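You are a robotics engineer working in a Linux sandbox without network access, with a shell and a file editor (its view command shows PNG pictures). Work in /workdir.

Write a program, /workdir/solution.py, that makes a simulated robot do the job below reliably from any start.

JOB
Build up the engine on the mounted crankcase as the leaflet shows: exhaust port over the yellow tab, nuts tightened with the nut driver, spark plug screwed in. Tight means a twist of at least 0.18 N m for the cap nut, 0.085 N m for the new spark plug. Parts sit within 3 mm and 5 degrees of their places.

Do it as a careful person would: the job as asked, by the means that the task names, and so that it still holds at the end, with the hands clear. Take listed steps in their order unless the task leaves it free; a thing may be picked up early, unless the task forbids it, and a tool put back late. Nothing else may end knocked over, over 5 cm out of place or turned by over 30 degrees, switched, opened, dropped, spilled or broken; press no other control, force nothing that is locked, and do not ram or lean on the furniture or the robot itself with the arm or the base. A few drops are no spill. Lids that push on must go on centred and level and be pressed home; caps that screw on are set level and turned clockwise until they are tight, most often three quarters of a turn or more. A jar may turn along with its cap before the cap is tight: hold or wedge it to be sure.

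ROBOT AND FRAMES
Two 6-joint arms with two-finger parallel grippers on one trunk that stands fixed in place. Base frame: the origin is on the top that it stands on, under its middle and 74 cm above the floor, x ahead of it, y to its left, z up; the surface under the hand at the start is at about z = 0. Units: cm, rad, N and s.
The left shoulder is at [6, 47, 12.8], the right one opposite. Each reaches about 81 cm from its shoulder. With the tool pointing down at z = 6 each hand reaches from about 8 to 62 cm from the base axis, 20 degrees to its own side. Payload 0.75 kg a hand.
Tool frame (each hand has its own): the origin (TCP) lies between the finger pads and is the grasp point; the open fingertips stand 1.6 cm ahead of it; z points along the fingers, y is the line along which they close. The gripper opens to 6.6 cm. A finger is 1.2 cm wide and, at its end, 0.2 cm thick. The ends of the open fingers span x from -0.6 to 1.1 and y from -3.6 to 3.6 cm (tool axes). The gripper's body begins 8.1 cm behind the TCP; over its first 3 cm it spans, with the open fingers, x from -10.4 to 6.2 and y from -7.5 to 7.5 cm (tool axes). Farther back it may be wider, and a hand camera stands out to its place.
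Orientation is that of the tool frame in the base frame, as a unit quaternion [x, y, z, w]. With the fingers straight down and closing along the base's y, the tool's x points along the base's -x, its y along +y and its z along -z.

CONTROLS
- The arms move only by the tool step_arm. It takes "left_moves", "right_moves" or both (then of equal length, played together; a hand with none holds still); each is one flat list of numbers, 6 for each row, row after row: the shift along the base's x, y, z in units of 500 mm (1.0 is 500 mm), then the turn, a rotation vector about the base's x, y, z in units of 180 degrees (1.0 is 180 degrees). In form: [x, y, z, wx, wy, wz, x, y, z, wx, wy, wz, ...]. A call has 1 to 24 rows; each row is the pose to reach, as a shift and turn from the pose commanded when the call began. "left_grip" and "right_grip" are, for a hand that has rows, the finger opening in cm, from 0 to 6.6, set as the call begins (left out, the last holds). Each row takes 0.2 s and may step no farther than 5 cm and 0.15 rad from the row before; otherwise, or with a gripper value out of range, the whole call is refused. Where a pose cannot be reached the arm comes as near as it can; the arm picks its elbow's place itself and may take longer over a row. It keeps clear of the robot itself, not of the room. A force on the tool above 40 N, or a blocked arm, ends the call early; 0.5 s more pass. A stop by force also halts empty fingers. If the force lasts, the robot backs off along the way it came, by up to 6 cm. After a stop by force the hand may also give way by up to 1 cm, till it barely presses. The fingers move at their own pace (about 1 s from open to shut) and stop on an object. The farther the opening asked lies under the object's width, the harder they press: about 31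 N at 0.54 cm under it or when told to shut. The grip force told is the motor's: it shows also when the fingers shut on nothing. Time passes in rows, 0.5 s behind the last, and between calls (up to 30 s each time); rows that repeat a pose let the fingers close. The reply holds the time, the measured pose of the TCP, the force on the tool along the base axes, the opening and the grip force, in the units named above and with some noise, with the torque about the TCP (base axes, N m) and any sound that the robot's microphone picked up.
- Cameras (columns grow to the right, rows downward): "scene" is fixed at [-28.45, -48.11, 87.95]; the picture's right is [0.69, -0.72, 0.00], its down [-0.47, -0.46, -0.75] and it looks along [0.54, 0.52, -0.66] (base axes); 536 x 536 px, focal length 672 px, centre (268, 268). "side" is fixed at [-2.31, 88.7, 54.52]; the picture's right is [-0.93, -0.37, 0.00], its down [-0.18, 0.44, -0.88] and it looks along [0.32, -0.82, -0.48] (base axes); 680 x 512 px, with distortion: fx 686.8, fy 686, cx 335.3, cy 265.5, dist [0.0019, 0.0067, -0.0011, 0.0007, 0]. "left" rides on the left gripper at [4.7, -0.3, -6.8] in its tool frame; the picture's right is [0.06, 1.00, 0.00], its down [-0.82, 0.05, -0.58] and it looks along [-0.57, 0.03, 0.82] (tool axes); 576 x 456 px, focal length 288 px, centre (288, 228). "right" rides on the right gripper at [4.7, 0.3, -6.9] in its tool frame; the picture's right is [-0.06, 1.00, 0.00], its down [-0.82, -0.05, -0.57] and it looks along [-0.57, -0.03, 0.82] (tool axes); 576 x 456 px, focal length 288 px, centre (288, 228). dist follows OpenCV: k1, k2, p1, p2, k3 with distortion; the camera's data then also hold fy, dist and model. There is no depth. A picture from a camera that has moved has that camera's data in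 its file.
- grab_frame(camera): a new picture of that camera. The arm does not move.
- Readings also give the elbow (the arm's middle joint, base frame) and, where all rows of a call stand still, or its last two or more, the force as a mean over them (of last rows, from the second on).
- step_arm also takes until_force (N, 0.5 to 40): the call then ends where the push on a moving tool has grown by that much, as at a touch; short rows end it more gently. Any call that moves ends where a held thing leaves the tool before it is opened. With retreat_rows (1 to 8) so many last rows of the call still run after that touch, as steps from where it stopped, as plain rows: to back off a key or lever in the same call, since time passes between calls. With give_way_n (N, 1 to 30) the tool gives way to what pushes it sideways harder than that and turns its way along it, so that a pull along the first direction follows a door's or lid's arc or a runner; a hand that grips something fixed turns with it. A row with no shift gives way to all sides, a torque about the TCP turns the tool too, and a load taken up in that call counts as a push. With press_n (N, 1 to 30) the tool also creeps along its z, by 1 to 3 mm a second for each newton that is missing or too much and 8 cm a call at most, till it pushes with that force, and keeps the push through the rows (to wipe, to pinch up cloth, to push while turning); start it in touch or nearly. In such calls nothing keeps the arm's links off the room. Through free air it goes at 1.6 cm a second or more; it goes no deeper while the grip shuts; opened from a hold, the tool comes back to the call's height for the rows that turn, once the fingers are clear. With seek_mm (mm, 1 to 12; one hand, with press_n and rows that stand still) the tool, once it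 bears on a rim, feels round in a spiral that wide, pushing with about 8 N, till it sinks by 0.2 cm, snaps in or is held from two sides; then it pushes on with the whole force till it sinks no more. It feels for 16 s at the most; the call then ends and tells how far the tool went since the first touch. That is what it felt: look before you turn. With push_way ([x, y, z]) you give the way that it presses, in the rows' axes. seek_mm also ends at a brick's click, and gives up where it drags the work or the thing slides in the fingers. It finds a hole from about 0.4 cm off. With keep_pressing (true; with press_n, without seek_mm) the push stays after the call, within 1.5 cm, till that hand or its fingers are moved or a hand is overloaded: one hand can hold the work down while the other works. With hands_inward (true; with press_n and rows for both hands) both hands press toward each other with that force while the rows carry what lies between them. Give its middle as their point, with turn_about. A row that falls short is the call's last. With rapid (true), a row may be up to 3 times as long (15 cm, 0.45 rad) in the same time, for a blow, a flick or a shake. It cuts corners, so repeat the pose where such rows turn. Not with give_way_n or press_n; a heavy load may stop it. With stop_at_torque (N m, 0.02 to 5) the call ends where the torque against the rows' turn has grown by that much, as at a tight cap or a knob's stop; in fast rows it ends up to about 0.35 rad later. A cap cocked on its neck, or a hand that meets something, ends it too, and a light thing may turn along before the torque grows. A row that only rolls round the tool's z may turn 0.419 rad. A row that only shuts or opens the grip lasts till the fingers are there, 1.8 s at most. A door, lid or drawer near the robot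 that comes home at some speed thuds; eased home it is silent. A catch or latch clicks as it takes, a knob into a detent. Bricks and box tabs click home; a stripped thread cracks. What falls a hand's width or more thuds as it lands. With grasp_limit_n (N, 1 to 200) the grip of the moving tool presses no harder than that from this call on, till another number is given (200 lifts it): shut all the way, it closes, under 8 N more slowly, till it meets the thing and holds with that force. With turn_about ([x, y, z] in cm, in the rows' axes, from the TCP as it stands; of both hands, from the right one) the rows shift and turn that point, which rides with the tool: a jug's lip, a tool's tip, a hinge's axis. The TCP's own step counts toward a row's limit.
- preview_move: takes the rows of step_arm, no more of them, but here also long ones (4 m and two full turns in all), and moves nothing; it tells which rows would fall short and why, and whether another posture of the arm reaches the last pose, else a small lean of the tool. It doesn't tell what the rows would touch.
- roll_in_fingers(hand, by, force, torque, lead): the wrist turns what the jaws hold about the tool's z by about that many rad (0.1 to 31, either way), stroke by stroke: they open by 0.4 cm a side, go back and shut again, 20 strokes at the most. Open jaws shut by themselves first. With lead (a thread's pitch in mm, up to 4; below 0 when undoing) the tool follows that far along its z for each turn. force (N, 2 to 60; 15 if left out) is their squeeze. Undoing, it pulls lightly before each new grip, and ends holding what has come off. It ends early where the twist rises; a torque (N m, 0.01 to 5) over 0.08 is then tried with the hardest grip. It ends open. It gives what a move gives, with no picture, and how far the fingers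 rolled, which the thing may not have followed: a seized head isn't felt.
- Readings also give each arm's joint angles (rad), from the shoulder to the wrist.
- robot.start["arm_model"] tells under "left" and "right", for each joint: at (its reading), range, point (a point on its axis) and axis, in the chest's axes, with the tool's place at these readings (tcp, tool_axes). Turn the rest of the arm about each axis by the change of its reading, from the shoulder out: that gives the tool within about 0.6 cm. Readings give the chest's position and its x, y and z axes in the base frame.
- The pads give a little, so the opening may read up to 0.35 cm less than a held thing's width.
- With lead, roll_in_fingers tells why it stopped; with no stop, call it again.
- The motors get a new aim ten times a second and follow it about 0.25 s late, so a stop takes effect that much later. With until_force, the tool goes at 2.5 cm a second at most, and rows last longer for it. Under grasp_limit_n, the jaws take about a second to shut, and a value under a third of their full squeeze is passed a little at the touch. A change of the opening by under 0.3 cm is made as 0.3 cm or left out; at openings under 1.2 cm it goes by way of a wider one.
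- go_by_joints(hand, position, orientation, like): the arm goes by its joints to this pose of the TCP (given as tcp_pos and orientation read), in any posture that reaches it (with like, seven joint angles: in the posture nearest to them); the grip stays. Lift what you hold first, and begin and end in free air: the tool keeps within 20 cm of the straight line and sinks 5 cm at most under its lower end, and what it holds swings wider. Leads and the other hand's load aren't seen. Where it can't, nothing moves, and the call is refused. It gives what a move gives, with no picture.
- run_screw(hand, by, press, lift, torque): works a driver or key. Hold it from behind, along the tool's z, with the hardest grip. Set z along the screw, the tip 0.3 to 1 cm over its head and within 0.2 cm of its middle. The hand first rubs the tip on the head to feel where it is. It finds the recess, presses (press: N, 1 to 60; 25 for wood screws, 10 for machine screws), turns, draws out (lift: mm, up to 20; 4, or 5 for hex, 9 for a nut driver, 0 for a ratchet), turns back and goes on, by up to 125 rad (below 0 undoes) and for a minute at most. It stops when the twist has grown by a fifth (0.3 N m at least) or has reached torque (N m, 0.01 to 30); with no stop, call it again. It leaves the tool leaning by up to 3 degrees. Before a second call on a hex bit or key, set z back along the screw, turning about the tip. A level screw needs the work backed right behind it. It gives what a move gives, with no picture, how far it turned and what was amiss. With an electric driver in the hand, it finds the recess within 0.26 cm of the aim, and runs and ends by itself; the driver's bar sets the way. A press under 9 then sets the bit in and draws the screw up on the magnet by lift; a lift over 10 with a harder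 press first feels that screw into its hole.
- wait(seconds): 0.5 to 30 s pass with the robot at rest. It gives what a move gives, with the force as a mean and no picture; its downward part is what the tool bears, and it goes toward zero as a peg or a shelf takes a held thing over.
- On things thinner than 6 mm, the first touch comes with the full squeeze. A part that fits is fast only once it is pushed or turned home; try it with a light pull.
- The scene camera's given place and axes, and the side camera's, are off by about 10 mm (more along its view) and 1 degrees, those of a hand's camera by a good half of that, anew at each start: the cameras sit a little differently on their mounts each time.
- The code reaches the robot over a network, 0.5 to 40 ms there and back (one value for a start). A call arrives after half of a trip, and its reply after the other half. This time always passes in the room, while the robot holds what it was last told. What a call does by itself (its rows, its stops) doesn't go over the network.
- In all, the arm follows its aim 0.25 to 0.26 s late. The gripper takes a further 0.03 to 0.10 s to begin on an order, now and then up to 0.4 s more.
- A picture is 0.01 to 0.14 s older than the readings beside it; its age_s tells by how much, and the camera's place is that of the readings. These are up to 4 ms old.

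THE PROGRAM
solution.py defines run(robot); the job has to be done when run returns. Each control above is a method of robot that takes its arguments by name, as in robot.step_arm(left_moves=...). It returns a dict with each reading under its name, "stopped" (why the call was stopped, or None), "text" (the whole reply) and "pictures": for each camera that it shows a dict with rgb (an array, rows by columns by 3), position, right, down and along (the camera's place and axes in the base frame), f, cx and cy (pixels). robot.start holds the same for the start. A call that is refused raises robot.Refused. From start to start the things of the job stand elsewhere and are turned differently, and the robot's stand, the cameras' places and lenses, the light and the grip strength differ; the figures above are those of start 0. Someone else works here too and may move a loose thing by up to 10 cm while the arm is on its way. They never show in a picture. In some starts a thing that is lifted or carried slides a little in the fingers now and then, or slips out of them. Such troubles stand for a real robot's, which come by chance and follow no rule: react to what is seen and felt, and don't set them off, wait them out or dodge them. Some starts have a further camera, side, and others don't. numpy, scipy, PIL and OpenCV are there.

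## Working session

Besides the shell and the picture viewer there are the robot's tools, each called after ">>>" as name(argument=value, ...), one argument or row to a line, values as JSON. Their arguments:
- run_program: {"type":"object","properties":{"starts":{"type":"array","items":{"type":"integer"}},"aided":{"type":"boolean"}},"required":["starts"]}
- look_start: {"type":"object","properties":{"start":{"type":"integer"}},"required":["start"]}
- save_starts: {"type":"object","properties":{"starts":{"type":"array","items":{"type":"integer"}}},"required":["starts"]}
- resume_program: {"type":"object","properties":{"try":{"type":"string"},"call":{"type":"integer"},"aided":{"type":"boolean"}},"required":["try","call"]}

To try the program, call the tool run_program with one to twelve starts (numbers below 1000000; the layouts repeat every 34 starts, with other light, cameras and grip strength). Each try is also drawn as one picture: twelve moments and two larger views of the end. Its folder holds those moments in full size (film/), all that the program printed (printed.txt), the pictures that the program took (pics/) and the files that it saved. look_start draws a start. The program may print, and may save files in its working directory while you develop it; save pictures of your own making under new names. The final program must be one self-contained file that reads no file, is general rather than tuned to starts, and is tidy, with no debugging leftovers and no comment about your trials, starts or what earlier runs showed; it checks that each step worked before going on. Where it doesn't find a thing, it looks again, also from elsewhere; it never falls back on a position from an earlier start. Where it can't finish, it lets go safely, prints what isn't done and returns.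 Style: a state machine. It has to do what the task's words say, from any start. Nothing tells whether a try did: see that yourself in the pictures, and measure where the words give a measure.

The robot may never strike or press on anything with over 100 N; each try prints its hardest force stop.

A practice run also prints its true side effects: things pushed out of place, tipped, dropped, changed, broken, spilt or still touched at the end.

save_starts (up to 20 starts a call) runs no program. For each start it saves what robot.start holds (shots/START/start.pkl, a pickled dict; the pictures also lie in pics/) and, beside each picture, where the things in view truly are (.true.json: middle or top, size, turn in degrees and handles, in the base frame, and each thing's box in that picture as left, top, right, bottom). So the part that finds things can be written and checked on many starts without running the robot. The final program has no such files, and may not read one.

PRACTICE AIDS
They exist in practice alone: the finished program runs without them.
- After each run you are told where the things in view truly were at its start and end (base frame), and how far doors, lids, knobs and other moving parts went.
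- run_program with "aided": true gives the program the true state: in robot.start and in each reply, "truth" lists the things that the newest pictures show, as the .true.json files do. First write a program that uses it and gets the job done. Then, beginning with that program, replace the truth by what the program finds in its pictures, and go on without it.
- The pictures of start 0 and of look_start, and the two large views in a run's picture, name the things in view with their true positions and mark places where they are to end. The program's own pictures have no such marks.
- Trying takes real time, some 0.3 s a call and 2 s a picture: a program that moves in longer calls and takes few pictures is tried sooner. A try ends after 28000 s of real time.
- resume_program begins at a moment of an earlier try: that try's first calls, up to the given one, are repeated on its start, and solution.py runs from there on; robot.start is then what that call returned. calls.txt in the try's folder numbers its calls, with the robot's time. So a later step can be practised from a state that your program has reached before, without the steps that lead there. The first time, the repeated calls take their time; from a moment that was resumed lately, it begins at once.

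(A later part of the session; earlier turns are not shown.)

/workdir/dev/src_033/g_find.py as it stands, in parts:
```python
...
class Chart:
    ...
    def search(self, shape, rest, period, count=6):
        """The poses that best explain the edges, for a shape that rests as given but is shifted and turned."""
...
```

```bash
cd /workdir; cat src/i_scene.py; cat src/f_things.py
```

```text
# ----------------------------------------------------------------------------- where everything is

# How a part may hang on a stud: its tilt in degrees, and its height over its seat.
HANGING = [(62, -0.2), (32, 1.5), (12, 2.7), (12, 0.5)]


class Scene:
    """The things on the table, and how to find them in views."""

    def __init__(self):
        self.crankcase, self.leaflet = make_crankcase(), make_leaflet()
        self.rest, self.board = make_gasket_rest(), make_board("peg board", 8.5, 5, 1.6)
        self.stand = make_board("driver stand", 3.6, 3.6, STAND_TOP, [ring(1.09, STAND_TOP)])
        self.gaskets = [make_gasket("base gasket", 2.14, GREEN), make_gasket("head gasket", 2.04, BROWN)]
        self.barrel, self.head, self.plug, self.driver = make_barrel(), make_head(), make_plug(), make_driver()
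        self.nuts = [make_nut(k + 1) for k in range(4)]
        self.supports = [self.crankcase, self.board, self.rest, self.stand]
        self.things = [*self.supports, self.leaflet, *self.gaskets, self.barrel, self.head, self.driver, self.plug, *self.nuts]
        self.dismissed = []

    def bulk(self, *ignored):
        return ROBOT_BOXES + [item for thing in self.things if thing not in ignored for item in thing.bulk()]

    def level(self, thing, point):
        """How high the thing's underside is if its middle is at a point."""
        for support in self.supports:
            if support.pose is not None and thing not in self.supports:
                high = support.boxes[0].high
                if np.all(abs(support.pose.local(np.r_[point[:2], 0])[:2]) < high[:2]):
                    held = {(self.rest, gasket): REST_TOP for gasket in self.gaskets} | {(self.stand, self.driver): STAND_FLOOR}
                    return held.get((support, thing), high[2])
        return 0.0

    def tint(self, thing, pose, views):
        """How well the colours in the views bear out a pose."""
        total = 0.0
        for point, colour in thing.tints:
            seen = [view.colours(pose([point]))[0] @ colour for view in views if view.shows(view.project(pose(point)))
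                    and (thing is not self.barrel or not thing.shape.hides(np.array([point]), pose.local(view.camera.p))[0])]
            total += np.median(seen) if seen else np.nan
        return float(np.clip(np.nan_to_num(total), -1, 1))

    def locate(self, thing, chart, count=3, heights=(0,), rests=None):
        """The best fit of a thing anywhere on a chart, at some heights over the top that it would lie on."""
        grid = [chart.place(column, row) for column in range(0, chart.size[0], 10) for row in range(0, chart.size[1], 10)]
        reach = max(2 * chart.cell, thing.radius / 25) * FOCAL / min(view.camera.p[2] for view in chart.views)
        best, room = (-np.inf, None), Room(self.bulk(thing))
        for rest, level, height in itertools.product(rests or thing.rests, {self.level(thing, point) for point in grid}, heights):
            rest = (Pose(-rest(thing.centre) * (1, 1, 0)) @ rest).raised(level + height)
            period = 2 * np.pi / (thing.turns if abs(rest.R[2, 2]) > 0.9 else 1)
            for _, guess in chart.search(thing.shape, rest, period, count):
                middle = guess(thing.centre)
                if abs(self.level(thing, middle) - level) > 0.1 or level + height < 0 or (height > 0 and room.distance(middle[None])[0] < -0.5):
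                    continue
                fit = fit_outline(chart.views, thing.shape, guess, vec(0.3, 0.3, 0.05, 0.003, 0.003, 0.05), (reach + 1, reach / 2 + 2, 2))
                for k in range(round(2 * np.pi / period)):
                    pose = fit.pose @ upright((0, 0, 0), k * period)
                    score = fit.trust + 0.4 * self.tint(thing, pose, chart.views)
                    best = max(best, (score, Fit(pose, fit.share, fit.count)), key=lambda item: item[0])
        trace("located", thing.name, best[0], best[1] and best[1].share)
        return best[1]

    def leaning(self, thing, views):
        """The pose of a thing that may have come to rest on something, higher than thought and aslant."""
        standing, lowest = thing is self.driver and thing.pose.tilt < 1, thing.pose(thing.points)[:, 2].min()
        middle = Pose(thing.pose.p if standing else thing.pose(thing.shape.samples[:, 0].mean(0)))
        guesses = [thing.pose] + [middle.moved(0 * X, size * DEG * turn(k * np.pi / 4 * Z) @ X) @ middle.inv() @ thing.pose
                                  for size in (5, 11, 19) for k in range(8)]
        guesses += [guess.raised(lowest - guess(thing.points)[:, 2].min()) for guess in guesses[9:]]
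        fit = max((fit_outline(views, thing.shape, guess, vec(1, 1, 1, 0.2, 0.2, 0.2), (14, 10, 7, 4, 2.5, 2)) for guess in guesses),
                  key=lambda fit: fit.merit)
        flat = upright(np.r_[fit.pose.p[:2], self.level(thing, fit.pose.p)], fit.pose.yaw)
        trace("leaning", fit.share, fit.pose(thing.centre), fit.pose.tilt / DEG)
        if fit.share < thing.least or fit.pose(thing.centre)[2] < min(thing.centre[2], thing.grip.widths[0] / 2) - 0.6:
            return thing.pose
        return flat if thing is not self.driver and norm(fit.pose.p - flat.p) < 0.22 else fit.pose

    def port_shows(self, pose, views):
        """Whether the barrel is browner than its fins where a pose has its port; None if no view shows that side."""
        spots = np.array([(-3.3, y, z) for y in (-0.9, -0.3, 0.3, 0.9) for z in (2.3, 2.7)])
        port, fins, room = pose(spots), pose(spots * (0.9, 1, 0) + 4.4 * Z), Room(self.bulk(self.barrel))
        seen = [np.median(view.colours(port) @ BROWN) - np.median(view.colours(fins) @ BROWN) for view in views
                if unit(view.camera.p - port[2]) @ pose.R[:, 0] < -0.25 and view.shows(view.project(np.r_[port, fins])).all()
                and room.distance(np.linspace(port.mean(0), view.camera.p, 40)).min() > 0.3]
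        trace("port", pose.yaw / DEG, np.array(seen))
        return max(seen) > 0.2 if seen else None

    def toppled_barrel(self, views):
        """The pose of the barrel on its side. Its fins fit at several places, and only its port tells its ends and sides apart."""
        shape, spots = self.barrel.shape, np.array(list(itertools.product((-3.7, -4.05), (-1.2, 0, 1.2), (1.0, 1.4, 1.8))))

        def port_votes(pose):
            colours = np.concatenate([view.colours(pose(spots))[view.shows(view.project(pose(spots)))
                                                                & ~shape.hides(spots * (0.94, 1, 1), pose.local(view.camera.p))] for view in views])
            trace("brown", pose.R[:, 0], pose.R[:, 2], len(colours), np.sum((colours @ BROWN > 0.5) & (colours @ BRIGHT < 4.4)))
            return np.where((colours @ BROWN > 0.5) & (colours @ BRIGHT < 4.4), 2, -1).sum() - 50 * (pose(spots)[:, 2].min() < -0.3)

        pose = self.barrel.pose
        for _ in range(2):
            pose = max((fit_outline(views, shape, pose @ Pose(shift * Z), vec(0.5, 0.5, 0.5, 0.1, 0.1, 0.1), (7, 5, 3, 2.5, 2))
                        for shift in np.arange(-5, 6) * 0.14), key=lambda fit: fit.merit).pose
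            pose = max((pose @ end @ spin for end in (Pose(), upside_down(BARREL)) for spin in seats_round(0 * Z, 4)), key=port_votes)
        return pose

    def oddness(self, view, ignored):
        """How much each pixel stands out from the bare top that it should show, and where that can be told."""
        labels = np.ones((ROWS, COLUMNS), np.uint8)
        for k, support in enumerate(self.supports):
            for pose, low, high in support.bulk()[:1]:
                view.paint(labels, pose(box_points(low, high, 6)), 0)
                view.paint(labels, pose(square(*high)), k + 2)
        tops = [support.boxes[0][1] for support in self.supports]
        for pose, low, high in self.bulk(*ignored):
            if not any(low is top for top in tops):
                view.paint(labels, pose(box_points(low, high, 6)), 0)
        image = np.log(view.rgb + np.float32(12))
        odd, usable = np.zeros((2, ROWS, COLUMNS), np.float32)
        for label in np.unique(labels[labels > 0]):
            region = cv2.erode((labels == label) * view.free, np.ones((5, 5))).astype(np.float32)
            plain = region * (table_mask(view.rgb) if label == 1 else 1)
            fair = plain
            for _ in range(3):
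                difference = image - smooth(image * plain[..., None], 14) / (smooth(plain, 14)[..., None] + 1e-4)
                light = difference.mean(-1)
                here = np.minimum(np.hypot(norm(difference - light[..., None]) / 0.16, np.maximum(light, 0) / 0.5), 1)
                plain = fair * (1.05 - here)
            odd, usable = odd + region * here, usable + region
        return odd, usable * view.weight()

    def leads(self, chart, sought, size):
        """Places on the chart where something small lies that is not accounted for, the likeliest first."""
        maps = [self.oddness(view, sought) for view in chart.views]
        found = []
        for level in (0.0, PLATE_TOP, self.board.boxes[0].high[2]):
            odd = sum(chart.warp(view, value * weight, level + 1.15) for view, (value, weight) in zip(chart.views, maps))
            seen = sum(chart.warp(view, weight, level + 1.15) for view, (_, weight) in zip(chart.views, maps))
            middle, around = (smooth(odd, sigma / chart.cell) / (smooth(seen, sigma / chart.cell) + 0.15) for sigma in (size, 2.5))
            score = middle - around
            found += [(score[row, column], np.r_[chart.place(column, row), level]) for row, column in peaks(score, 0.7 / chart.cell, 40)
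                      if self.level(sought[0], chart.place(column, row)) == level]
        places = []
        for score, place in sorted(found, key=lambda item: -item[0]):
            if score > 0.2 and all(norm((place - other)[:2]) > 1.2 for other in places + self.dismissed):
                places.append(place)
                trace("lead", score, place)
        return places

    def follow_supports(self, chart):
        """Notes if a loose support that was on the chart has been moved."""
        for support in self.supports[1:]:
            fit = self.locate(support, chart) if chart.covers(support.pose.p) else None
            if fit and fit.share > support.least and fit.count > 25 and norm(fit.pose.p - support.pose.p) > 0.7:
                trace("moved", support.name, fit.pose.p - support.pose.p, fit.share, fit.count)
                support.pose = fit.pose

    def snagged(self, thing, views, seat):
        """The likeliest pose of a part that has fallen on the studs: in its seat, on their ends, or hanging on one by its bore."""
        guesses = [seat]
        for stud, aside, (tilt, rise), spin in itertools.product(STUDS, range(-60, 61, 30), HANGING, range(0, 90, 15)):
            outward = turn((np.arctan2(stud[1], stud[0]) + aside * DEG) * Z)
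            middle = np.r_[stud, seat.p[2] + rise] + thing.centre + 0.35 * outward @ X
            guesses.append(self.crankcase.pose @ Pose(middle, outward @ turn(tilt * DEG * Y)) @ upright(-thing.centre, spin * DEG))
        fits = [fit_outline(views, thing.shape, guess, vec(0.6, 0.6, 0.6, 0.15, 0.15, 0.15), (10, 7, 4, 2.5, 2)) for guess in guesses]
        fits.append(self.locate(thing, Chart(views, seat.p[:2] - 7, seat.p[:2] + 7, 0.08), heights=STUD_TOP - PLATE_TOP - vec(0, 0.8, 1.6)))
        best = max(filter(None, fits), key=lambda fit: fit.trust + 0.4 * (thing in self.gaskets) * self.tint(thing, fit.pose, views))
        trace("snagged", best.share, self.tint(thing, best.pose, views), best.pose(thing.centre), best.pose.tilt / DEG, len(views))
        return best

    def candidates(self, thing, chart):
        """Poses on a chart at which a lost thing may be, the likeliest first."""
        if not chart.views:
            return []
        self.follow_supports(chart)
        if thing.small:
            centred = Pose(-thing.centre) if thing is self.plug else Pose()
            return [upright(place) @ centred for place in self.leads(chart, [thing], 0.7 if thing is self.plug else 0.28)[:5]]
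        fits = [self.locate(thing, chart, heights=(0,) if thing is self.driver else (0, -0.8, 0.9, 1.8, 2.7, 4, 5.4))]
        if thing is self.barrel:
            fits.append(self.locate(thing, chart, heights=(0, 0.7), rests=[lying(3.0)]))
        return [fit.pose for fit in sorted(filter(None, fits), key=lambda fit: -fit.share)]

    def find_all(self, views):
        """Finds the things on the table. The small ones are placed only roughly."""
        chart = Chart(views, *TABLE, 0.14)
        for thing in [*self.supports, self.leaflet, *self.gaskets, self.barrel, self.head, self.driver]:
            home = self.rest if thing in self.gaskets else self.stand if thing is self.driver else None
            fit = self.locate(thing, chart.around(home.pose.p, home.radius + 2) if home else chart)
            if fit is None or fit.share < (0.15 if thing is self.driver else 0.3):
                raise Trouble("the %s is not to be seen" % thing.name)
            thing.pose = fit.pose
        if self.leaflet.pose.local(0 * Z)[1] > 0:
            self.leaflet.pose = self.leaflet.pose @ upright(0 * Z, np.pi)
        fits = [self.locate(self.plug, chart.around(place, 5)) for place in self.leads(chart, [self.plug], 0.7)[:2]]
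        self.plug.pose = max(filter(None, fits), key=lambda fit: fit.share, default=Fit(None, 0, 0)).pose
        for nut, place in zip(self.nuts, self.leads(chart, self.nuts, 0.28)):
            nut.pose = upright(place)

    def near_studs(self, thing, pose):
        """Whether a thing is one of the parts that go on the studs, and could land on them from a pose."""
        return thing.turns == 4 and norm(self.crankcase.pose.local(pose.p)[:2]) < 7

    def rim(self, thing, pose):
        """The height of the studs, the nut or the stand that a thing is on or in."""
        for base, radius, rim in ((self.crankcase, 4.5, STUD_TOP + NUT * (thing is self.driver)), (self.stand, 1.5, STAND_TOP)):
            if norm(base.pose.local(pose.p)[:2]) < radius:
                return rim
        return 0.0

    def lift_for(self, thing, pose):
        """How far a thing has to be lifted straight up from a pose to be free."""
        return max(self.level(thing, pose(thing.centre)) + HOVER, self.rim(thing, pose) + 1.2) - pose(thing.points)[:, 2].min()

    def rise_over(self, thing, tool):
        """How far a hand at a thing has to rise for its fingertips to be level with the top of it and its place."""
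        return max(thing.pose(thing.points)[:, 2].max(), self.rim(thing, thing.pose)) - tool(finger_points(0))[:, 2].min()


def hole_shows(pose, views):
    """How much darker than its rim the middle of a cap nut's open end is, in the views that face that end."""
    middle, rim = pose(np.r_[ring(0.1, 0.02, 6), ring(0.24, 0.02, 12)]), pose(ring(0.53, 0.02, 18))
    darker = [np.median(view.colours(rim).mean(1)) - np.median(view.colours(middle).mean(1)) for view in views
              if unit(view.camera.p - pose.p) @ pose.R[:, 2] < -0.35]
    return np.mean(darker) if darker else 0.0


def right_way_round(nut, views):
    """A cap nut's pose, kept or turned end over end, as its outline and its hole tell."""
    along, spread = nut.pose.R[:, 2] * (1, 1, 0), vec(0.15, 0.15, 0.05, 0.01, 0.01, 0.1)
    fits = [max((fit_outline(views, nut.shape, pose.moved(shift * along), spread, (5, 3, 2)) for shift in (-0.3, 0, 0.3)),
                key=lambda fit: fit.merit) for pose in (nut.pose, nut.pose @ Pose(NUT * Z, turn(np.pi * Y)))]
    trace("ends", [(round(fit.merit), round(float(hole_shows(fit.pose, views)), 2), round(fit.pose.R[2, 2], 1)) for fit in fits])
    return max(fits, key=lambda fit: np.log(fit.merit + 1) + 4 * hole_shows(fit.pose, views)).pose


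# ----------------------------------------------------------------------------- the things of the job
# Each thing's frame has its origin in the middle of its underside and z along its axis.

PLATE_TOP, DECK, PISTON_TOP, STUD_TOP = 0.8, 9.8, 12.5, 17.6
GASKET, BARREL, HEAD_PLATE, HEAD, NUT, PLUG, PLUG_THREAD, DRIVER = 0.15, 5.4, 1.22, 2.62, 1.45, 5.68, 1.09, 13.7
REST_TOP, STAND_FLOOR, STAND_TOP = 1.5, 1.6, 4.0
BARREL_SEAT = DECK + GASKET
HEAD_SEAT = BARREL_SEAT + BARREL + GASKET
NUT_SEAT = HEAD_SEAT + HEAD_PLATE
STUDS = 2.15 * np.array([(-1, -1), (1, 1), (-1, 1), (1, -1)])
# Weights on the logarithms of red, green and blue that bring out a colour.
YELLOW, GREEN, BROWN, TEAL, BRIGHT = vec(1, 1, -2), vec(-1.5, 2, -0.5), vec(2, -1.2, -0.8), vec(-2, 1, 1), vec(0.3, 0.3, 0.3)

Box = collections.namedtuple("Box", "pose low high")
Grip = collections.namedtuple("Grip", "height depths widths slack squeeze play")
Grasp = collections.namedtuple("Grasp", "tool width cost")
# How far a thing may lie off in the fingers: along the pads, across them and upward, then turned about these.
LOOSE_PLAY, SNUG_PLAY = vec(0.3, 0.1, 0.2, 0.02, 0.1, 0.03), vec(0.2, 0.03, 0.03, 0.005, 0.03, 0.01)


def box(half_x, half_y, bottom, top, centre=(0, 0)):
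    return Box(Pose((*centre, 0)), (-half_x, -half_y, bottom), (half_x, half_y, top))


def flange(half, z, bore):
    return [square(half, half, z, 0.6), ring(bore, z)] + [ring(0.435, z, centre=stud) for stud in STUDS]


def lying(radius, roll=0.0):
    """The resting pose of a thing on its side."""
    return Pose(radius * Z, turn(np.pi / 2 * X) @ turn(roll * Z))


def upside_down(height):
    return Pose(height * Z, turn(np.pi * X))


class Thing:
    """Something on the table, and where it is.

    shape is its outline and boxes its bulk; the first box has a flat top if it is a support. turns is how often the
    outline repeats round the axis, rests are the ways it can lie, and tints are (point, colour) marks that tell it
    from its like or tell its sides apart. least is the share of its outline that a close view has to bear out.
    """

    def __init__(self, name, shape, boxes, turns=1, rests=(Pose(),), tints=(), grip=None, least=0.42):
        self.name, self.shape, self.boxes, self.turns = name, shape, boxes, turns
        self.rests, self.tints, self.grip, self.least = rests, tints, grip, least
        self.pose = None
        self.points = np.concatenate([pose(box_points(low, high)) for pose, low, high in boxes])
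        self.centre = (self.points.min(0) + self.points.max(0)) / 2 * Z
        self.radius = norm(self.points - self.centre).max()
        self.small = bool(self.radius < 3.5)

    def bulk(self):
        return [] if self.pose is None else [Box(self.pose @ pose, low, high) for pose, low, high in self.boxes]

    def opening(self, grasp):
        return min(OPEN, grasp.width + self.grip.slack)

    def grasps(self):
        """Tool poses in the thing's frame. The fingers close across its axis, or on a small thing's ends.

        Flats are best, corners next. A tall thing must not lean toward the camera, or it would hide its own tip.
        """
        height, depths, widths = self.grip[:3]
        count = self.turns * len(widths)
        for k, depth in itertools.product(range(count), depths):
            yaw, width, shallow = k * 2 * np.pi / count, widths[k % len(widths)], 2.7 * (depths[0] - depth)
            cost = shallow + 10 * (width - widths[0]) ** 2 + 3 * (widths[0] < width < max(widths))
            for pitch in range(-165, 1 if self.centre[2] > 5 else 181, 15):
                yield Grasp(hand_at(height * Z, yaw, pitch * DEG) @ Pose(depth * Z), width, cost)
            if self.centre[2] < 1 and self.small:
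                for lean in (-np.pi / 2, np.pi / 2):
                    yield Grasp(hand_at(self.centre, yaw, 0, lean) @ Pose(depth * Z), 2 * self.centre[2], 1 + shallow)


def make_crankcase():
    """Its yellow tab is on the -x side."""
    body = [box(3.5, 2.4, 0, 8.2), box(4, 1.8, 2.2, 8.2), box(3, 3, 6, DECK), box(0.8, 1.5, 7.9, 9.1, (-3.8, 0)),
            box(1.6, 1.8, 2.8, 8, (0, -4.2)), box(2.6, 0.7, 3.5, 7.3, (0, -5.3)), box(0.9, 8.1, 4.5, 6.3),
            box(4.1, 1.7, 2.9, 7.9, (0, 4.6)), box(3.1, 1.7, 1.3, 9.5, (0, 4.6))]
    shape = Shape([rod for stud in STUDS for rod in turned((0.345, DECK), (0.335, STUD_TOP), centre=stud)],
                  [square(3, 3, DECK, 0.6), ring(2.0, PISTON_TOP), square(5.75, 7, PLATE_TOP)],
                  [block(pose(low) + 0.2, pose(high) - 0.2) for pose, low, high in body]
                  + turned((1.95, DECK), (1.95, PISTON_TOP)), 0.28)
    boxes = [box(5.75, 7, 0, PLATE_TOP), *body, box(2, 2, DECK, PISTON_TOP), *(box(0.35, 0.35, DECK, STUD_TOP, at) for at in STUDS),
             *(box(0.55, 0.55, 0, 1.25, at) for at in itertools.product((-4.8, 4.8), (-6, 6)))]
    return Thing("crankcase", shape, boxes, 2, tints=[((-4.1, y, 9.05), YELLOW / 2) for y in (-1, 1)])


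def make_board(name, half_x, half_y, top, marks=(), ribs=()):
    shape = Shape([block((-half_x, -half_y, 0), (half_x, half_y, top))], marks, gap=0.35)
    return Thing(name, shape, [box(half_x, half_y, 0, top), *ribs], 4 if half_x == half_y else 2,
                 tints=[((0, half_y - 0.6, top), BROWN)], least=0.7)


def make_gasket_rest():
    """Each gasket lies on a cross of ribs."""
    return make_board("gasket rest", 8.5, 4, 0.6, ribs=[Box(upright((x, 0, 0), yaw * DEG), (-3.1, -0.55, 0), (3.1, 0.55, REST_TOP))
                                                        for x in (-4.8, 4.8) for yaw in (-45, 45)])


def make_leaflet():
    """A card that rises from the -y edge of its foot and leans back toward +y."""
    slope = Pose((0, -9.65, 0), turn(-33 * DEG * X))
    return Thing("leaflet", Shape(marks=[square(21, 9.65, 0.15)], gap=0.6), [Box(slope, (-21, 0, 0), (21, 11, 32))], 2,
                 tints=[((x, y, 0), sign * BRIGHT / 2) for x in (-19, 0, 19) for y, sign in ((-9, 1), (-11, -1))])


def make_gasket(name, bore, colour):
    tints = [((x, y, GASKET), colour / 4) for x, y in 2.55 * np.array([(1, 0), (0, 1), (-1, 0), (0, -1)])]
    return Thing(name, Shape(marks=flange(2.95, GASKET, bore), gap=0.2), [box(2.95, 2.95, 0, GASKET)], 4, tints=tints,
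                 grip=Grip(GASKET / 2, (0.52, 0.25, 0.03, -0.1), (5.9,), 0.7, 14, LOOSE_PLAY))


def make_barrel():
    """Its exhaust port is on the -x side."""
    core, fins = [block((-2.85, -2.85, 0), (2.85, 2.85, BARREL))], 1.0 + 0.565 * np.arange(7)
    rims = [square(3, 3, z, 0.6) for z in (0.6, *fins, *(fins + 0.23), 4.95)]
    toppled = Shape(marks=flange(3.0, 0, 2.1) + rims + flange(3.0, BARREL, 2.04), mute=core, gap=0.3)
    shape = Shape(marks=flange(3.0, BARREL, 2.04), mute=core, gap=0.2, toppled=toppled)
    return Thing("barrel", shape, [box(3, 3, 0, BARREL), box(0.6, 1.4, 0.5, 3, (-3.6, 0))], 4, least=0.6,
                 tints=[((-3.75, y, 2.6), BROWN / 2) for y in (-0.6, 0.6)], grip=Grip(4.1, (0.8,), (6.0,), 0.6, 200, LOOSE_PLAY))


def make_head():
    fins = []
    for k, y in itertools.product(range(4), (-0.72, 0, 0.72)):
        low, high = block((1.0, y - 0.07, HEAD_PLATE - 0.1), (2.95, y + 0.07, HEAD - 0.05))
        high[high[:, 0] > 2, 2] -= 0.35
        fins.append([upright((0, 0, 0), k * np.pi / 2)(rim) for rim in (low, high)])
    shape = Shape([(square(3, 3, 0, 0.62), square(3, 3, HEAD_PLATE, 0.62))] + turned((1.3, HEAD_PLATE - 0.1), (1.3, HEAD)),
                  [ring(0.74, HEAD)] + flange(3, HEAD_PLATE, 1)[2:], fins, 0.2)
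    boxes = [box(3, 3, 0, HEAD_PLATE), box(3, 0.8, 0, HEAD - 0.1), box(0.8, 3, 0, HEAD - 0.1), box(0.95, 0.95, 0, HEAD)]
    return Thing("head", shape, boxes, 4, grip=Grip(1.1, (0.5,), (6.0,), 0.6, 200, LOOSE_PLAY), least=0.55)


def make_nut(number):
    shape = Shape(turned((0.645, 0), (0.645, 1.15), corners=6) + turned((0.53, 1.15), (0.4, 1.42)), [ring(0.38, 0, 6)], gap=0.08)
    return Thing("cap nut %d" % number, shape, [box(0.7, 0.65, 0, NUT)], 6, (Pose(), lying(0.65), upside_down(NUT)),
                 grip=Grip(0.7, (0.3, 0.15, 0.0), (1.3, 1.45, 1.5, 1.45), 0.9, 200, SNUG_PLAY))


def make_plug():
    shape = Shape(turned((0.65, 0), (0.65, PLUG_THREAD)) + turned((0.93, PLUG_THREAD), (0.93, 1.3))
                  + turned((0.95, 1.3), (0.95, 2.38), corners=6) + turned((0.64, 2.38), (0.55, 4.9))
                  + turned((0.27, 4.9), (0.27, PLUG)), gap=0.12)
    return Thing("spark plug", shape, [box(0.65, 0.65, 0, PLUG), box(1, 0.95, PLUG_THREAD, 2.38)], 6, (lying(0.95),),
                 [((0, 0, 3.5), BRIGHT), ((0, 0, 0.6), -BRIGHT)], Grip(1.9, (0.45, 0.25), (1.9, 2.2), 1.4, 200, SNUG_PLAY * 2))


def make_driver():
    shape = Shape(turned((0.97, 0), (0.97, 2), (0.39, 2.7), (0.39, 6))
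                  + turned((0.87, 6), (1.295, 6.6), (1.295, 13.2), (1.045, DRIVER), corners=6), gap=0.2)
    return Thing("nut driver", shape, [box(0.9, 0.9, 0, 6), box(1.4, 1.3, 6, DRIVER)], 6, (lying(1.29), Pose()),
                 [((0, 0, z), TEAL / 2) for z in (8, 12)], Grip(8.0, (1.0,), (2.58, 2.98), 2.2, 200, LOOSE_PLAY))
```

```bash
cd /workdir; cat src/l_hands.py; cat src/m_job.py
```

```text
# ----------------------------------------------------------------------------- handling things

STUD_END = Shape(turned((0.345, NUT_SEAT - STUD_TOP), (0.335, 0)), gap=0.08)
SIXTH, MOST_TURNS, WRIST_FRICTION, TOUCH = np.pi / 3, 9, 0.1, 0.35


class Strokes:
    """A hand at the plug, or at the driver that stands on a nut. Angles count clockwise from where strokes begin."""

    def __init__(self, arm, first, span, grasp, thing):
        self.arm, self.first, self.span, self.grasp = arm, first, span, grasp
        self.opening, self.origin = thing.opening(grasp), first @ grasp.tool.inv()
        self.pace = 0.4 if first.R[2, 2] < -0.99 else 0.22

    def hand(self, angle):
        return about(self.origin.p, -angle) @ self.first

    def angle_of(self, pose):
        return wrap(self.origin.yaw - pose.yaw - self.span / 2) + self.span / 2

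    @property
    def held(self):
        return self.arm.tool @ self.grasp.tool.inv()

    @property
    def angle(self):
        return self.angle_of(self.held)

    def turn_to(self, angle, pace, **options):
        return self.arm.twist(self.hand(self.angle), self.origin.p, angle - self.angle, pace, **options)

    def go_to(self, angle):
        """Opens the fingers and takes them round the thing."""
        if self.turn_to(angle, self.pace, grip=self.opening, wait=2):
            raise Trouble("the %s hand was stopped between two strokes" % self.arm.side)

    def stroke(self, torque):
        """Turns the thing with a light grip. Returns whether the torque has ended the stroke."""
        stopped = self.turn_to(self.span, self.pace, grip=0, wait=3, grasp_limit_n=12, stop_at_torque=torque)
        trace("stroke", self.angle / DEG, self.hand(self.angle).to(self.arm.tool)[:3], self.arm.width, self.arm.torque, self.arm.force)
        if abs(self.arm.width - self.grasp.width) > 0.5:
            raise Trouble("the fingers lost what they were turning")
        return bool(stopped)

    def tighten(self, torque):
        """Grips anew and hard, and turns by small steps. Returns whether the torque has been reached."""
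        arm, begin = self.arm, self.angle
        begin -= SIXTH * (begin > max(self.span - 30 * DEG, SIXTH))
        arm.set_grip(self.opening)
        arm.anchor()
        self.turn_to(begin, 0.14)
        arm.lower(self.hand(begin), TIP, 0.08)
        arm.set_grip(0, 200)
        for angle in begin + np.arange(2, 31, 2) * DEG:
            if arm.follow([arm.joints_for(self.hand(angle))], rest=1):
                raise Trouble("the %s hand was stopped as it tightened" % arm.side)
            trace("tighten", (angle - begin) / DEG, "lag", (angle - self.angle) / DEG, "M", arm.torque, arm.width, arm.force)
            if arm.torque > torque:
                arm.glide(self.hand(self.angle - 1.5 * DEG))
                return True
        return False


class Hands(Lookout):
    """Takes things, puts them in their places, and screws them home."""

    def __init__(self, robot):
        super().__init__(robot)
        self.around, self.tried = None, []

    def planner(self, thing):
        return Planner(self.scene, self.arms, thing, self.tried, 0.0 if self.hold else 0.13)

    # taking and letting go

    def hover_over(self, arm, thing, tool, opening):
        """Brings the open hand over a thing, and measures the thing from there."""
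        self.travel(arm, over(arm, tool, self.scene.rise_over(thing, tool) + HOVER), opening)
        if not self.confirm(thing, [arm.look()], tilt=0.02, least=0.3 if thing.small and thing.pose.p[2] < DECK else None):
            raise Trouble("the %s is not where it was" % thing.name)

    def reach_round(self, arm, thing, tool, opening):
        """Lowers the open fingers round a thing."""
        self.around = arm, thing, opening
        rise = self.scene.rise_over(thing, tool)
        heights = [rise + HOVER, rise + 0.5] + [rise / 2] * int(1.4 < rise < 5) + [0]
        for start, end in zip(heights, heights[1:]):
            *via, pose = shaft(arm, tool, start, end)
            arm.lower(pose, TIP, thing.grip.slack / 6 if end else 0.12, via)

    def let_go(self):
        """Opens the fingers that are round a thing, and raises them."""
        (arm, thing, opening), self.around, self.hold = self.around, None, None
        tool = arm.tool
        arm.set_grip(opening, 200)
        rise = self.scene.rise_over(thing, tool) + HOVER
        if rise > 0:
            *via, pose = shaft(arm, tool, 0, rise, 0.8)
            arm.lift(pose, 1.2, via)

    def take(self, thing, arm, grasp):
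        """Grips a thing and lifts it. Returns False if it is a nut that holds on its stud."""
        self.tried.append(thing.pose @ grasp.tool)
        self.hover_over(arm, thing, thing.pose @ grasp.tool, thing.opening(grasp))
        tool = thing.pose @ grasp.tool
        self.reach_round(arm, thing, tool, thing.opening(grasp))
        if thing in self.scene.gaskets and grasp.tool(TIP)[2] > -0.3:
            arm.feel_toward(tool.raised(-TOUCH))
        arm.set_grip(0, thing.grip.squeeze)
        trace("gripped", arm.width, grasp.width, arm.tool.to(tool)[:3], arm.force)
        if thing.small and arm.width < 0.3:
            self.scene.dismissed.append(thing.pose(thing.centre))
        if not thing.grip.widths[0] - 0.4 < arm.width < grasp.width + 0.15:
            raise Trouble("the fingers did not close on the %s as they should" % thing.name)
        self.hold = Hold(arm, thing)
        if thing in self.scene.nuts and thing.pose.p[2] > NUT_SEAT and self.resists_pull():
            self.let_go()
            return False
        self.lift_out(LEAST_LIFT)
        return True

    def shove(self, thing):
        """Pushes a thing a little way along the table."""
        opening = 0.45 * thing.grip.widths[0]
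        arm, tool, shift = self.planner(thing).shove(opening)
        self.travel(arm, over(arm, tool, self.scene.rise_over(thing, tool) + HOVER), opening)
        self.reach_round(arm, thing, tool, opening)
        arm.feel_toward(tool.moved(shift), 0.5)
        thing.pose = thing.pose.moved(0.87 * tool.to(arm.tool)[:3] * (1, 1, 0))
        arm.feel_toward(arm.tool.moved(-0.15 * shift))
        self.let_go()

    def lift_out(self, least=0.0):
        """Lifts the held thing straight up till it is free."""
        hold = self.hold
        for attempt in range(4):
            height = max(self.scene.lift_for(hold.thing, hold.where), 0 if attempt else least)
            if attempt and height < 0.7:
                return
            if height > 0.2:
                hold.arm.lift(hold.arm.tool.raised(height), 0.7)
            self.check_hold()

    def still_holds(self):
        return self.hold is not None and self.hold.arm.width > self.hold.thing.grip.widths[0] - 0.45

    def check_hold(self, hidden=None):
        """Measures how the held thing lies in the fingers, leaving out hidden points. Returns the view, with that thing masked."""
        hold, thing = self.hold, self.hold.thing
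        if not self.still_holds():
            raise Trouble("the %s slipped out of the fingers" % thing.name)
        view = hold.arm.look()
        if hidden is not None:
            view.paint(view.free, hidden, 0)
        hold.measure(view, 0.8 if hidden is None else 0.35)
        view.paint(view.free, (view.tool @ hold.pose)(thing.points), 0)
        return view

    # putting

    def put(self, place):
        """Carries the held thing to a place, sets it in and lets go. Returns the arm."""
        hold, arm, thing = self.hold, self.hold.arm, self.hold.thing
        for attempt in range(4):
            planned, view = self.carry(place)
            seat = self.sight(place, planned, view)
            for height in (1.0, 0.45):
                self.poise(seat, place.depth + height, 0.05 if place.depth else 0.2)
            if place.entry(self, place, seat, attempt) if place.entry else self.slide_home(place, seat):
                thing.pose = upright(planned.p, hold.where.yaw) if place.entry and thing.turns == 6 else planned
                trace("released", seat.to(hold.where)[:3])
                self.let_go()
                return arm
            arm.lift(hold.tool_for(seat, place.depth + HOVER), 0.5)
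        raise Trouble("the %s does not go into its place" % thing.name)

    def carry(self, place):
        """Brings the held thing over a seat of the place. Returns that seat, and a view from there."""
        hold, planner, height = self.hold, self.planner(self.hold.thing), place.depth + HOVER
        for _ in range(3):
            cost, seat = planner.best_seat(hold.arm, hold.grasp, place)
            if cost == np.inf:
                break
            trace("carry", cost)
            self.travel(hold.arm, hold.tool_for(seat, height))
            view = self.check_hold()
            if planner.putting(hold.arm, hold.grasp, place, seat) < cost + 2 and norm(seat.raised(height).to(hold.where)[:3]) < 1.5:
                return seat, view
        raise Trouble("the %s can't be put in its place as it is held" % hold.thing.name)

    def sight(self, place, seat, view):
        """Where a seat is for the hand that took the view."""
        scene = self.scene
        if place.base is None:
            return seat
        if place.base is scene.stand:
            before = scene.stand.pose
            if not self.confirm(scene.stand, [view], 0.5):
                self.travel(view.arm, over(view.arm, view.arm.tool, 9))
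                scene.follow_supports(Chart([view, self.check_hold()], before.p[:2] - 15, before.p[:2] + 15, 0.12))
                raise Trouble("the driver's stand is not where it was")
            return scene.stand.pose @ before.inv() @ seat
        error = self.engine_error[view.arm.side]
        if seat.p[2] > NUT_SEAT - 0.3:
            fit = fit_outline([view], scene.head.shape, error @ scene.head.pose, vec(0.15, 0.15, 0.1, 0.003, 0.003, 0.02))
            trace("head", (error @ scene.head.pose).to(fit.pose)[:3], (error @ scene.head.pose).to(fit.pose)[5] / DEG, fit.share, fit.count)
            if fit.share > 0.35 and fit.count > 40:
                error = fit.pose @ scene.head.pose.inv()
        seat = error @ seat
        if self.hold.thing in scene.nuts:
            end = upright(seat.p + (STUD_TOP - place.poses[0].p[2]) * Z)
            fit = fit_outline([view], STUD_END, end, vec(0.06, 0.06, 0.01, 0, 0, 0), (3, 2, 2))
            trace("stud", end.to(fit.pose)[:3], fit.share, fit.count)
            seat = seat.moved(end.to(fit.pose)[:3] * (fit.share > 0.5))
        if place.base in scene.nuts:
            fit = fit_outline([view], place.base.shape, seat, vec(0.1, 0.1, 0.03, 0, 0, 0.05), (4, 3, 2, 2))
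            trace("nut", seat.to(fit.pose)[:3], seat.to(fit.pose)[5] / DEG, fit.share, fit.count)
            seat = seat.moved(seat.to(fit.pose)[:3] * (1, 1, 0) * (fit.share > 0.4))
        return seat

    def poise(self, seat, height, within=0.05):
        """Brings the held thing down to a height over its seat, and centres it."""
        self.hold.arm.lower(self.hold.tool_for(seat, height), self.hold.pose.p, within)

    def probe(self, seat, height, step=0.3, **options):
        """Pushes the held thing down toward a height over its seat. Returns by how much it stays higher."""
        hold = self.hold
        hold.arm.feel_toward(hold.tool_for(seat, height), step, **options)
        trace("probe", seat.to(hold.where)[:3], "asked", height, hold.arm.force)
        return hold.where.p[2] - seat.p[2] - height

    def slip_on(self, place, seat, attempt):
        """Sets the held thing on the studs, or into a wide hole; after two misses the hand feels round for the way in."""
        hold = self.hold
        if self.probe(seat, place.depth - 0.65) > 0.4 and attempt > 1:
            hold.arm.press(7, seek_mm=4)
            seat = seat.moved(seat.to(hold.where)[:3] * (1, 1, 0))
        if not hold.thing.small:
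            self.check_hold()
        return hold.where.p[2] < seat.p[2] + place.depth - 0.3 and self.slide_home(place, seat, firmly=not hold.thing.small)

    def start_thread(self, place, seat, attempt):
        """Presses a nut lightly on its stud and turns it till it catches."""
        arm = self.hold.arm
        tool = self.hold.tool_for(seat, self.probe(seat, -0.1) - 0.48)
        if arm.glide(tool, 0.3) or arm.twist(tool, seat.p, place.twist, 0.1, rest=1):
            arm.anchor()
        trace("entered", seat.to(self.hold.where)[:3], arm.force)
        return self.resists_pull()

    def resists_pull(self):
        """Tries with a light pull whether a thread has caught."""
        arm, low = self.hold.arm, self.hold.arm.tool
        for height, force in ((0.4, 13), (0.8, 11)):
            stopped = arm.glide(low.raised(height), 0.4, rest=1)
            trace("pulled", height, arm.tool.p[2] - low.p[2], arm.force, arm.width)
            if stopped or arm.force[2] < -force:
                break
            if arm.tool.p[2] - low.p[2] > 0.25:
                return False
        arm.anchor()
        return True

    def rub_in(self, seat, height, radius, twist):
        """Presses the held driver on a rim and rubs it round in a spiral, twisting to and fro, so that it drops in."""
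        hold, path = self.hold, []
        self.probe(seat, height)
        for share in np.arange(1, 21) / 20:
            aside = radius * (0.25 + 0.75 * share) * min(1, (1 - share) / 0.15) * turn(4.4 * np.pi * share * Z) @ X
            path.append(hold.arm.joints_for(hold.tool_for(seat.moved(aside, twist * np.sin(8 * np.pi * share) * Z), height)))
        if hold.arm.follow(path, rest=1, rapid=True):
            hold.arm.anchor()

    def engage(self, place, seat, attempt):
        """Works the driver's socket over a nut."""
        self.rub_in(seat, 0.77, 0.22 + 0.06 * attempt, (9 + 6 * attempt) * DEG)
        return self.probe(seat, 0.3) < 0.55 and self.probe(seat, 0.0) < 0.6 and self.stands_in(seat)

    def drop_in(self, place, seat, attempt):
        """Works the driver into the hole of its stand. Its tip is least well known along the pads, so later tries aim aside."""
        along = unit(np.cross(self.hold.arm.tool.R[:, 1], Z))
        if attempt:
            seat = seat.moved(0.25 * (-1) ** attempt * along)
            self.poise(seat, place.depth + 0.45)
        self.rub_in(seat, place.depth - 0.2, 0.4, 9 * DEG)
        hole = seat(np.r_[ring(1.2, -0.2), ring(1.2, place.depth)])
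        return self.probe(seat, place.depth - 0.7) < 0.35 and self.slide_home(place, seat) and self.stands_in(seat, hole)

    def stands_in(self, seat, hidden=None):
        """Looks whether the held driver has really got down to its seat, and has not turned in the fingers."""
        self.check_hold(hidden)
        miss = seat.to(self.hold.where)
        trace("stands in", miss[:3], miss[3:] / DEG)
        return norm(miss[:2]) < 0.6 and miss[2] < 0.4 and self.hold.where.tilt < 7 * DEG

    def slide_home(self, place, seat, firmly=False):
        """Guides the held thing down to its seat, if firmly then with a push where it sticks. Returns whether it got there."""
        hold, thin = self.hold, self.hold.thing in self.scene.gaskets
        last = max(seat.p[2] - hold.tool_for(seat, 0)(finger_points(0))[:, 2].min(), 0) if thin else -0.15
        for height in [*np.arange(place.depth - 1.8, last + 0.5, -1.3), last]:
            short = self.probe(seat, height, 0.5)
            if short > 0.3:
                short = self.probe(seat, height, 0.5, insist=True)
            if short > 0.45 and firmly:
                hold.arm.press(8, seek_mm=3)
                short = hold.where.p[2] - seat.p[2] - height
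            if short > 0.5:
                return False
            hold.arm.settle(hold.tool_for(seat, height), hold.pose.p, 0.1 if thin else 0.25, tries=2)
        return True

    # screwing

    def screw(self, thing, seat, torque):
        """Turns the plug, or the driver that stands on a nut, down to its seat and tight. Returns the arm."""
        arm, first, span, grasp = self.planner(thing).strokes(seat)
        strokes = Strokes(arm, Pose(self.engine_error[arm.side](seat.p) - seat.p) @ first, span, grasp, thing)
        rise = self.scene.rise_over(thing, first) + HOVER
        gate = min(np.linspace(0, span, 13), key=lambda angle: 0.1 * angle + max(
            strain(arm, pose) + 3 * pose.R[2, 2] for pose in shaft(arm, strokes.hand(angle), 0, rise, 2.5)))
        self.hover_over(arm, thing, strokes.hand(gate), strokes.opening)
        trace("standing", (thing.pose.p - strokes.origin.p), thing.pose.tilt / DEG, arm.side, span / DEG, np.arccos(-first.R[2, 2]) / DEG)
        self.reach_round(arm, thing, strokes.hand(gate), strokes.opening)
        flats, turned_by = strokes.angle_of(thing.pose), 0.0
        while turned_by < MOST_TURNS * 2 * np.pi:
            begin = wrap(flats - 26 * DEG, SIXTH) + 26 * DEG
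            strokes.go_to(begin)
            tight = strokes.stroke(0.6 * torque) and strokes.tighten(1.25 * torque + WRIST_FRICTION)
            flats, turned_by = strokes.angle, turned_by + strokes.angle - begin
            if tight:
                trace("tight after", turned_by / DEG)
                thing.pose = upright(seat.p, strokes.held.yaw)
                strokes.go_to(gate)
                self.let_go()
                return arm
        raise Trouble("the %s does not get tight" % thing.name)


# ----------------------------------------------------------------------------- the job

# A step puts a thing in a place. With a torque it is then screwed down, by so much travel, till it is that tight.
Step = collections.namedtuple("Step", "words thing place torque travel", defaults=(0.0, 0.0))
NUT_TORQUE, NUT_START = 0.18, STUD_TOP - 0.2
PLUG_TORQUE, PLUG_START, PLUG_TRAVEL = 0.085, 0.7, 0.5
TRIES = 11


def leaflet_steps(scene):
    steps = []
    for part, height, count in ((scene.gaskets[0], DECK, 4), (scene.barrel, BARREL_SEAT, 1),
                                (scene.gaskets[1], HEAD_SEAT - GASKET, 4), (scene.head, HEAD_SEAT, 4)):
        place = Place(scene.crankcase, seats_round(height * Z, count), STUD_TOP - height, Hands.slip_on)
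        steps.append(Step("fit the " + part.name, part, place))
    for nut, stud in zip(scene.nuts, STUDS):
        place = Place(scene.crankcase, seats_round(np.r_[stud, NUT_START], 24), 0.25, Hands.start_thread, 45 * DEG)
        steps.append(Step("start " + nut.name, nut, place))
    for nut in scene.nuts:
        place = Place(nut, seats_round(0 * Z, 6), NUT, Hands.engage)
        steps.append(Step("tighten " + nut.name, scene.driver, place, NUT_TORQUE, NUT_START - NUT_SEAT))
    place = Place(scene.stand, seats_round(STAND_FLOOR * Z, 6), STAND_TOP - STAND_FLOOR, Hands.drop_in)
    steps.append(Step("put the driver back", scene.driver, place))
    place = Place(scene.head, seats_round((HEAD - PLUG_START) * Z, 24), PLUG_START, Hands.slip_on)
    return steps + [Step("screw in the spark plug", scene.plug, place, PLUG_TORQUE, PLUG_TRAVEL)]


class Job:
    """The state machine: each state is a method that returns the next state."""

    def __init__(self, robot):
        self.hands, self.refused = Hands(robot), robot.Refused
        self.scene = self.hands.scene
        self.steps, self.left_out = leaflet_steps(self.scene), []
        self.target, self.failures, self.tested = None, 0, False

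    @property
    def step(self):
        return self.steps[0]

    def run(self, state):
        while state:
            trace("==", state.__name__, self.steps and self.step.words)
            try:
                state = state()
            except (Trouble, self.refused) as trouble:
                print("Trouble: %s." % trouble)
                trace("TROUBLE", trouble)
                self.failures += 1
                state = self.recover if self.failures < TRIES + 3 else self.report if state == self.abandon else self.abandon

    def survey(self):
        self.hands.survey()
        self.hands.measure_crankcase()
        return self.find

    def find(self):
        thing = self.step.thing
        return self.decide if thing.pose is not None and self.hands.inspect(thing, self.failures > 0) else self.search

    def search(self):
        self.hands.search(self.step.thing, self.step.place.seats()[0])
        return self.decide

    def decide(self):
        """The thing has just been seen: is it in its place, and has its thread been tested?"""
        thing, place = self.step.thing, self.step.place
        seat = min(place.seats(), key=lambda seat: norm(seat.to(thing.pose)[3:]))
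        miss, square = seat.to(thing.pose), thing.turns == 4
        trace("off seat", miss[:3], miss[3:] / DEG)
        if norm(miss[:2]) > 0.6 or not -0.6 - self.step.travel < miss[2] < (0.45 if square else 0.65) \
                or thing.pose.tilt > 7 * DEG or (square and abs(miss[5]) > 8 * DEG):
            return self.take
        if (self.step.torque or place.twist) and not self.tested:
            return self.screw if self.step.torque else self.take
        thing.pose = upright(seat.p - self.step.travel * Z, seat.yaw if square else thing.pose.yaw)
        if place.base in self.scene.nuts:
            place.base.pose = thing.pose
        return self.advance

    def advance(self):
        done = self.steps.pop(0)
        print("Done: %s." % done.words)
        self.failures, self.tested, self.hands.tried, self.scene.dismissed = 0, False, [], []
        if not self.steps:
            return self.finish
        return self.decide if self.step.thing is done.thing else self.find

    def take(self):
        thing, place = self.step.thing, self.step.place
        planner, lift = self.hands.planner(thing), max(self.scene.lift_for(thing, thing.pose), LEAST_LIFT)
        plan, self.target = planner.transfer(thing.pose, place, lift), place
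        if plan is None:
            self.failures += 1
            plan = planner.relay(thing.pose, place, lift) if self.failures < TRIES else None
            self.target = Place(None, [plan.seat]) if plan else place
            plan = plan or planner.transfer(thing.pose, place, lift, limit=2 * FORCED)
        if plan is None:
            return self.shove
        trace("plan", plan.arm.side, plan.cost, plan.grasp.width, plan.grasp.cost, "tilts", *(np.arccos(-(p @ plan.grasp.tool).R[2, 2]) / DEG for p in (thing.pose, plan.seat)), self.target is place)
        if self.hands.take(thing, plan.arm, plan.grasp):
            return self.put
        self.tested = True
        return self.check(plan.arm)

    def shove(self):
        """No hand can take the thing as it lies; unless it is on the studs or in the stand, it is pushed free."""
        thing = self.step.thing
        if self.failures >= TRIES or self.scene.rim(thing, thing.pose):
            raise Trouble("no hand can take the %s" % thing.name)
        self.hands.shove(thing)
        return self.find

    def put(self):
        arm = self.hands.put(self.target)
        self.tested = self.target.twist > 0
        if self.failures >= TRIES and self.target is not self.step.place:
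            return self.give_up
        return self.check(arm) if self.target is self.step.place else self.find

    def check(self, arm):
        """A look by the hand that has just let go. The barrel needs more, since its port doesn't show from above."""
        thing = self.step.thing
        seen = thing is not self.scene.barrel and self.hands.confirm(thing, [arm.look()], 0.2, 0.3, 0.03)
        return self.decide if seen else self.find

    def screw(self):
        step = self.step
        arm = self.hands.screw(step.thing, step.place.seats()[0].raised(-step.travel), step.torque)
        self.tested = True
        return self.check(arm)

    def recover(self):
        """Gets the hands into a known state, and chooses how to go on."""
        hands, hold = self.hands, self.hands.hold
        for arm in hands.arms:
            arm.anchor()
        if hands.still_holds():
            hands.lift_out()
            fits = hands.planner(hold.thing).best_seat(hold.arm, hold.grasp, self.target)[0] < np.inf
            return self.put if fits and self.failures < TRIES and self.failures % 2 else self.set_down
        if hold:
            near = min([hold.origin, *self.target.seats()], key=lambda pose: norm(pose.to(hold.where)))
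            hold.thing.pose = near if norm(near.to(hold.where)[:2]) < 1.5 else upright(hold.where.p * (1, 1, 0), hold.where.yaw)
        if hands.around:
            hands.let_go()
        if self.failures >= TRIES or not self.steps:
            return self.give_up
        if hold and self.scene.near_studs(hold.thing, hold.where) and hold.where.p[2] > DECK:
            return self.search
        return self.find if hands.engine_error else self.survey

    def set_down(self):
        """Puts the held thing down: a large one where it lay, else on the table, if need be as it hangs in the fingers."""
        hold, thing = self.hands.hold, self.hands.hold.thing
        planner, hanging = self.hands.planner(thing), Pose(R=pointing_down(0)) @ hold.pose
        hanging = hanging.raised(0.3 - min(hanging(thing.points)[:, 2].min(), -TIP_Z))
        choices = itertools.chain([] if thing.small or self.scene.rim(thing, hold.origin) else [[hold.origin]],
                                  *(planner.free_places(hold.where.p, rests) for rests in (thing.rests, [hanging])))
        for place in map(planner.stop_at, choices):
            if planner.best_seat(hold.arm, hold.grasp, place)[0] < np.inf:
                self.target = place
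                return self.put
        raise Trouble("there is no place to set down the %s" % thing.name)

    def give_up(self):
        """Only a driver that won't go back into its stand does not end the job."""
        if not self.steps or self.step.place.base is not self.scene.stand:
            return self.finish
        self.left_out.append(self.steps.pop(0))
        self.failures = 0
        return self.find

    def abandon(self):
        """The last resort: what is still held goes straight down to whatever is below it, and is let go there."""
        hands, hold = self.hands, self.hands.hold
        if hands.still_holds():
            room, load, tool = Room(self.scene.bulk(hold.thing)), hold.pose(hold.thing.points), hold.arm.tool
            while room.clearance(hold.arm, tool, hold.width, load) > 0.3:
                tool = tool.raised(-0.2)
            hold.arm.feel_toward(tool, 0.6)
            hold.thing.pose = hold.where
        if hands.around:
            hands.let_go()
        return self.report

    def finish(self):
        for arm in self.hands.arms:
            self.hands.park(arm)
        return self.report

    def report(self):
        words = [step.words for step in self.left_out + self.steps]
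        print("Not done: %s." % "; ".join(words) if words else "The engine is built.")


def run(robot):
    job = Job(robot)
    job.run(job.survey)
```

```bash
cd /workdir; ls runs; ls runs/030* | head -20; grep -h "confirm.*gasket" runs/02[4-9]*/*/printed.txt runs/030*/*/printed.txt 2>/dev/null | head -5; cat dev/lg.sh; cat dev/b8.py
```

```text
003_start3
004_start0
005_start0
005_start12
005_start3
005_start7
006_start0
007_start0
008_start0
009_start0
009_start5
010_start0
010_start1
010_start22
011_start1
011_start10
011_start13
011_start22
012_start10
013_start10
014_start10
015_start10
016_start11
016_start14
016_start2
016_start23
016_start25
016_start26
016_start27
016_start30
016_start31
016_start32
016_start4
016_start8
017_start0
017_start1
017_start10
017_start11
017_start13
017_start2
017_start22
017_start23
017_start26
017_start31
017_start5
017_start8
018_start12
018_start14
018_start18
018_start24
018_start25
018_start3
018_start30
018_start32
018_start4
018_start6
018_start7
018_start9
019_start30
020_start15
020_start16
020_start17
020_start19
020_start20
020_start21
020_start24
020_start27
020_start28
020_start29
020_start30
020_start33
021_start24
022_start1
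022_start12
022_start14
022_start18
022_start2
022_start23
022_start26
022_start29
022_start3
022_start31
022_start5
022_start8
023_start102
023_start103
023_start104
023_start105
023_start107
023_start110
023_start114
023_start116
023_start120
023_start125
023_start131
023_start133
024_start136
024_start137
024_start138
024_start139
024_start141
024_start144
024_start148
024_start150
024_start154
024_start159
024_start165
024_start167
025_start174
025_start176
025_start177
025_start179
025_start180
025_start181
025_start183
025_start194
025_start195
025_start197
025_start200
025_start202
026_start195
027_start212
027_start219
027_start220
027_start221
027_start223
027_start224
027_start225
027_start226
027_start227
027_start230
027_start232
027_start237
030_start1054
030_start239
030_start240
030_start241
030_start243
030_start252
030_start256
030_start261
030_start263
030_start267
030_start612
030_start782
031_start1
031_start11
031_start12
031_start14
031_start2
031_start23
031_start29
031_start31
031_start4
031_start5
031_start6
031_start8
032_start0
032_start10
032_start13
032_start15
032_start17
032_start19
032_start21
032_start26
032_start3
032_start33
032_start7
032_start9
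033_start0
033_start10
033_start13
033_start16
033_start17
033_start18
033_start20
033_start22
033_start26
033_start3
033_start7
033_start9
runs/030_start1054:
calls.txt
eng_used.py
film
film.png
log.txt
moves.pkl
pics
printed.txt
snap_0.pkl
snap_1.pkl
snap_10.pkl
snap_11.pkl
snap_12.pkl
snap_13.pkl
snap_14.pkl
snap_2.pkl
snap_3.pkl
snap_4.pkl
snap_5.pkl
#!/bin/bash
# lg.sh RUN START FROM TO
awk -v a=$3 -v b=$4 '{n=substr($1,2)+0; if(n>=a&&n<=b) print}' /workdir/runs/$1_start$2/log.txt | grep -v "${5:- miss \| back \[}" | cut -c1-${W:-180}
from b6 import *
E.trace=lambda *a:print('  ',*a) if a[0]=='snagged' else None
for k,(run,name,ns,T) in enumerate(cases()):
    if k>4: break
    job=snap(run,0); sc=job.scene; th=sc.barrel if name=='barrel' else sc.gaskets[0]
    vs=[view(job,run,n) for n in ns]; t=time.time(); seat=[s for s in leaflet_steps(sc) if s.thing is th][0].place.seats()[0]
    print(run,name,T); sc.snagged(th,vs,seat); print(time.time()-t)
```

```bash
cd /workdir; grep -h "confirm.*gasket" runs/02[4-9]*/log.txt runs/030*/log.txt | head -3; python3 - <<'E'
import glob,re,numpy as np
rows=[]
for f in sorted(glob.glob('runs/02[4-9]*/log.txt')+glob.glob('runs/03*/log.txt')):
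    for l in open(f):
        m=re.search(r'confirm (\w+) gasket ([\d.]+) (\d+) tint ([-\d.]+)',l)
        if m: rows.append((f.split('/')[1],l.split()[0],m[1],float(m[2]),int(m[3]),float(m[4])))
print(len(rows))
for r in rows:
    if r[5]<0.45 and r[3]>0.42: print(r)
E
grep -h "confirm head [01]" runs/02[4-9]*/log.txt runs/030*/log.txt | awk '{print $4}' | sort -n | head -20 | tr '\n' ' '
```

```text
[77 170s] confirm base gasket 0.996 235.0 tint 1.0 [-0.06 -0.01 -0.03] [-0.    0.09 -0.02]
[79 176s] confirm base gasket 0.992 234.0 tint 1.0 [-0.02  0.02 -0.01] [ 0.46 -0.18 -0.06]
[109 214s] confirm base gasket 0.706 166.616 tint 0.599 [-0.   -0.06  0.31] [0.17 0.84 0.09]
0
head head head head head head head head head head head head head head head head head head head head 
```

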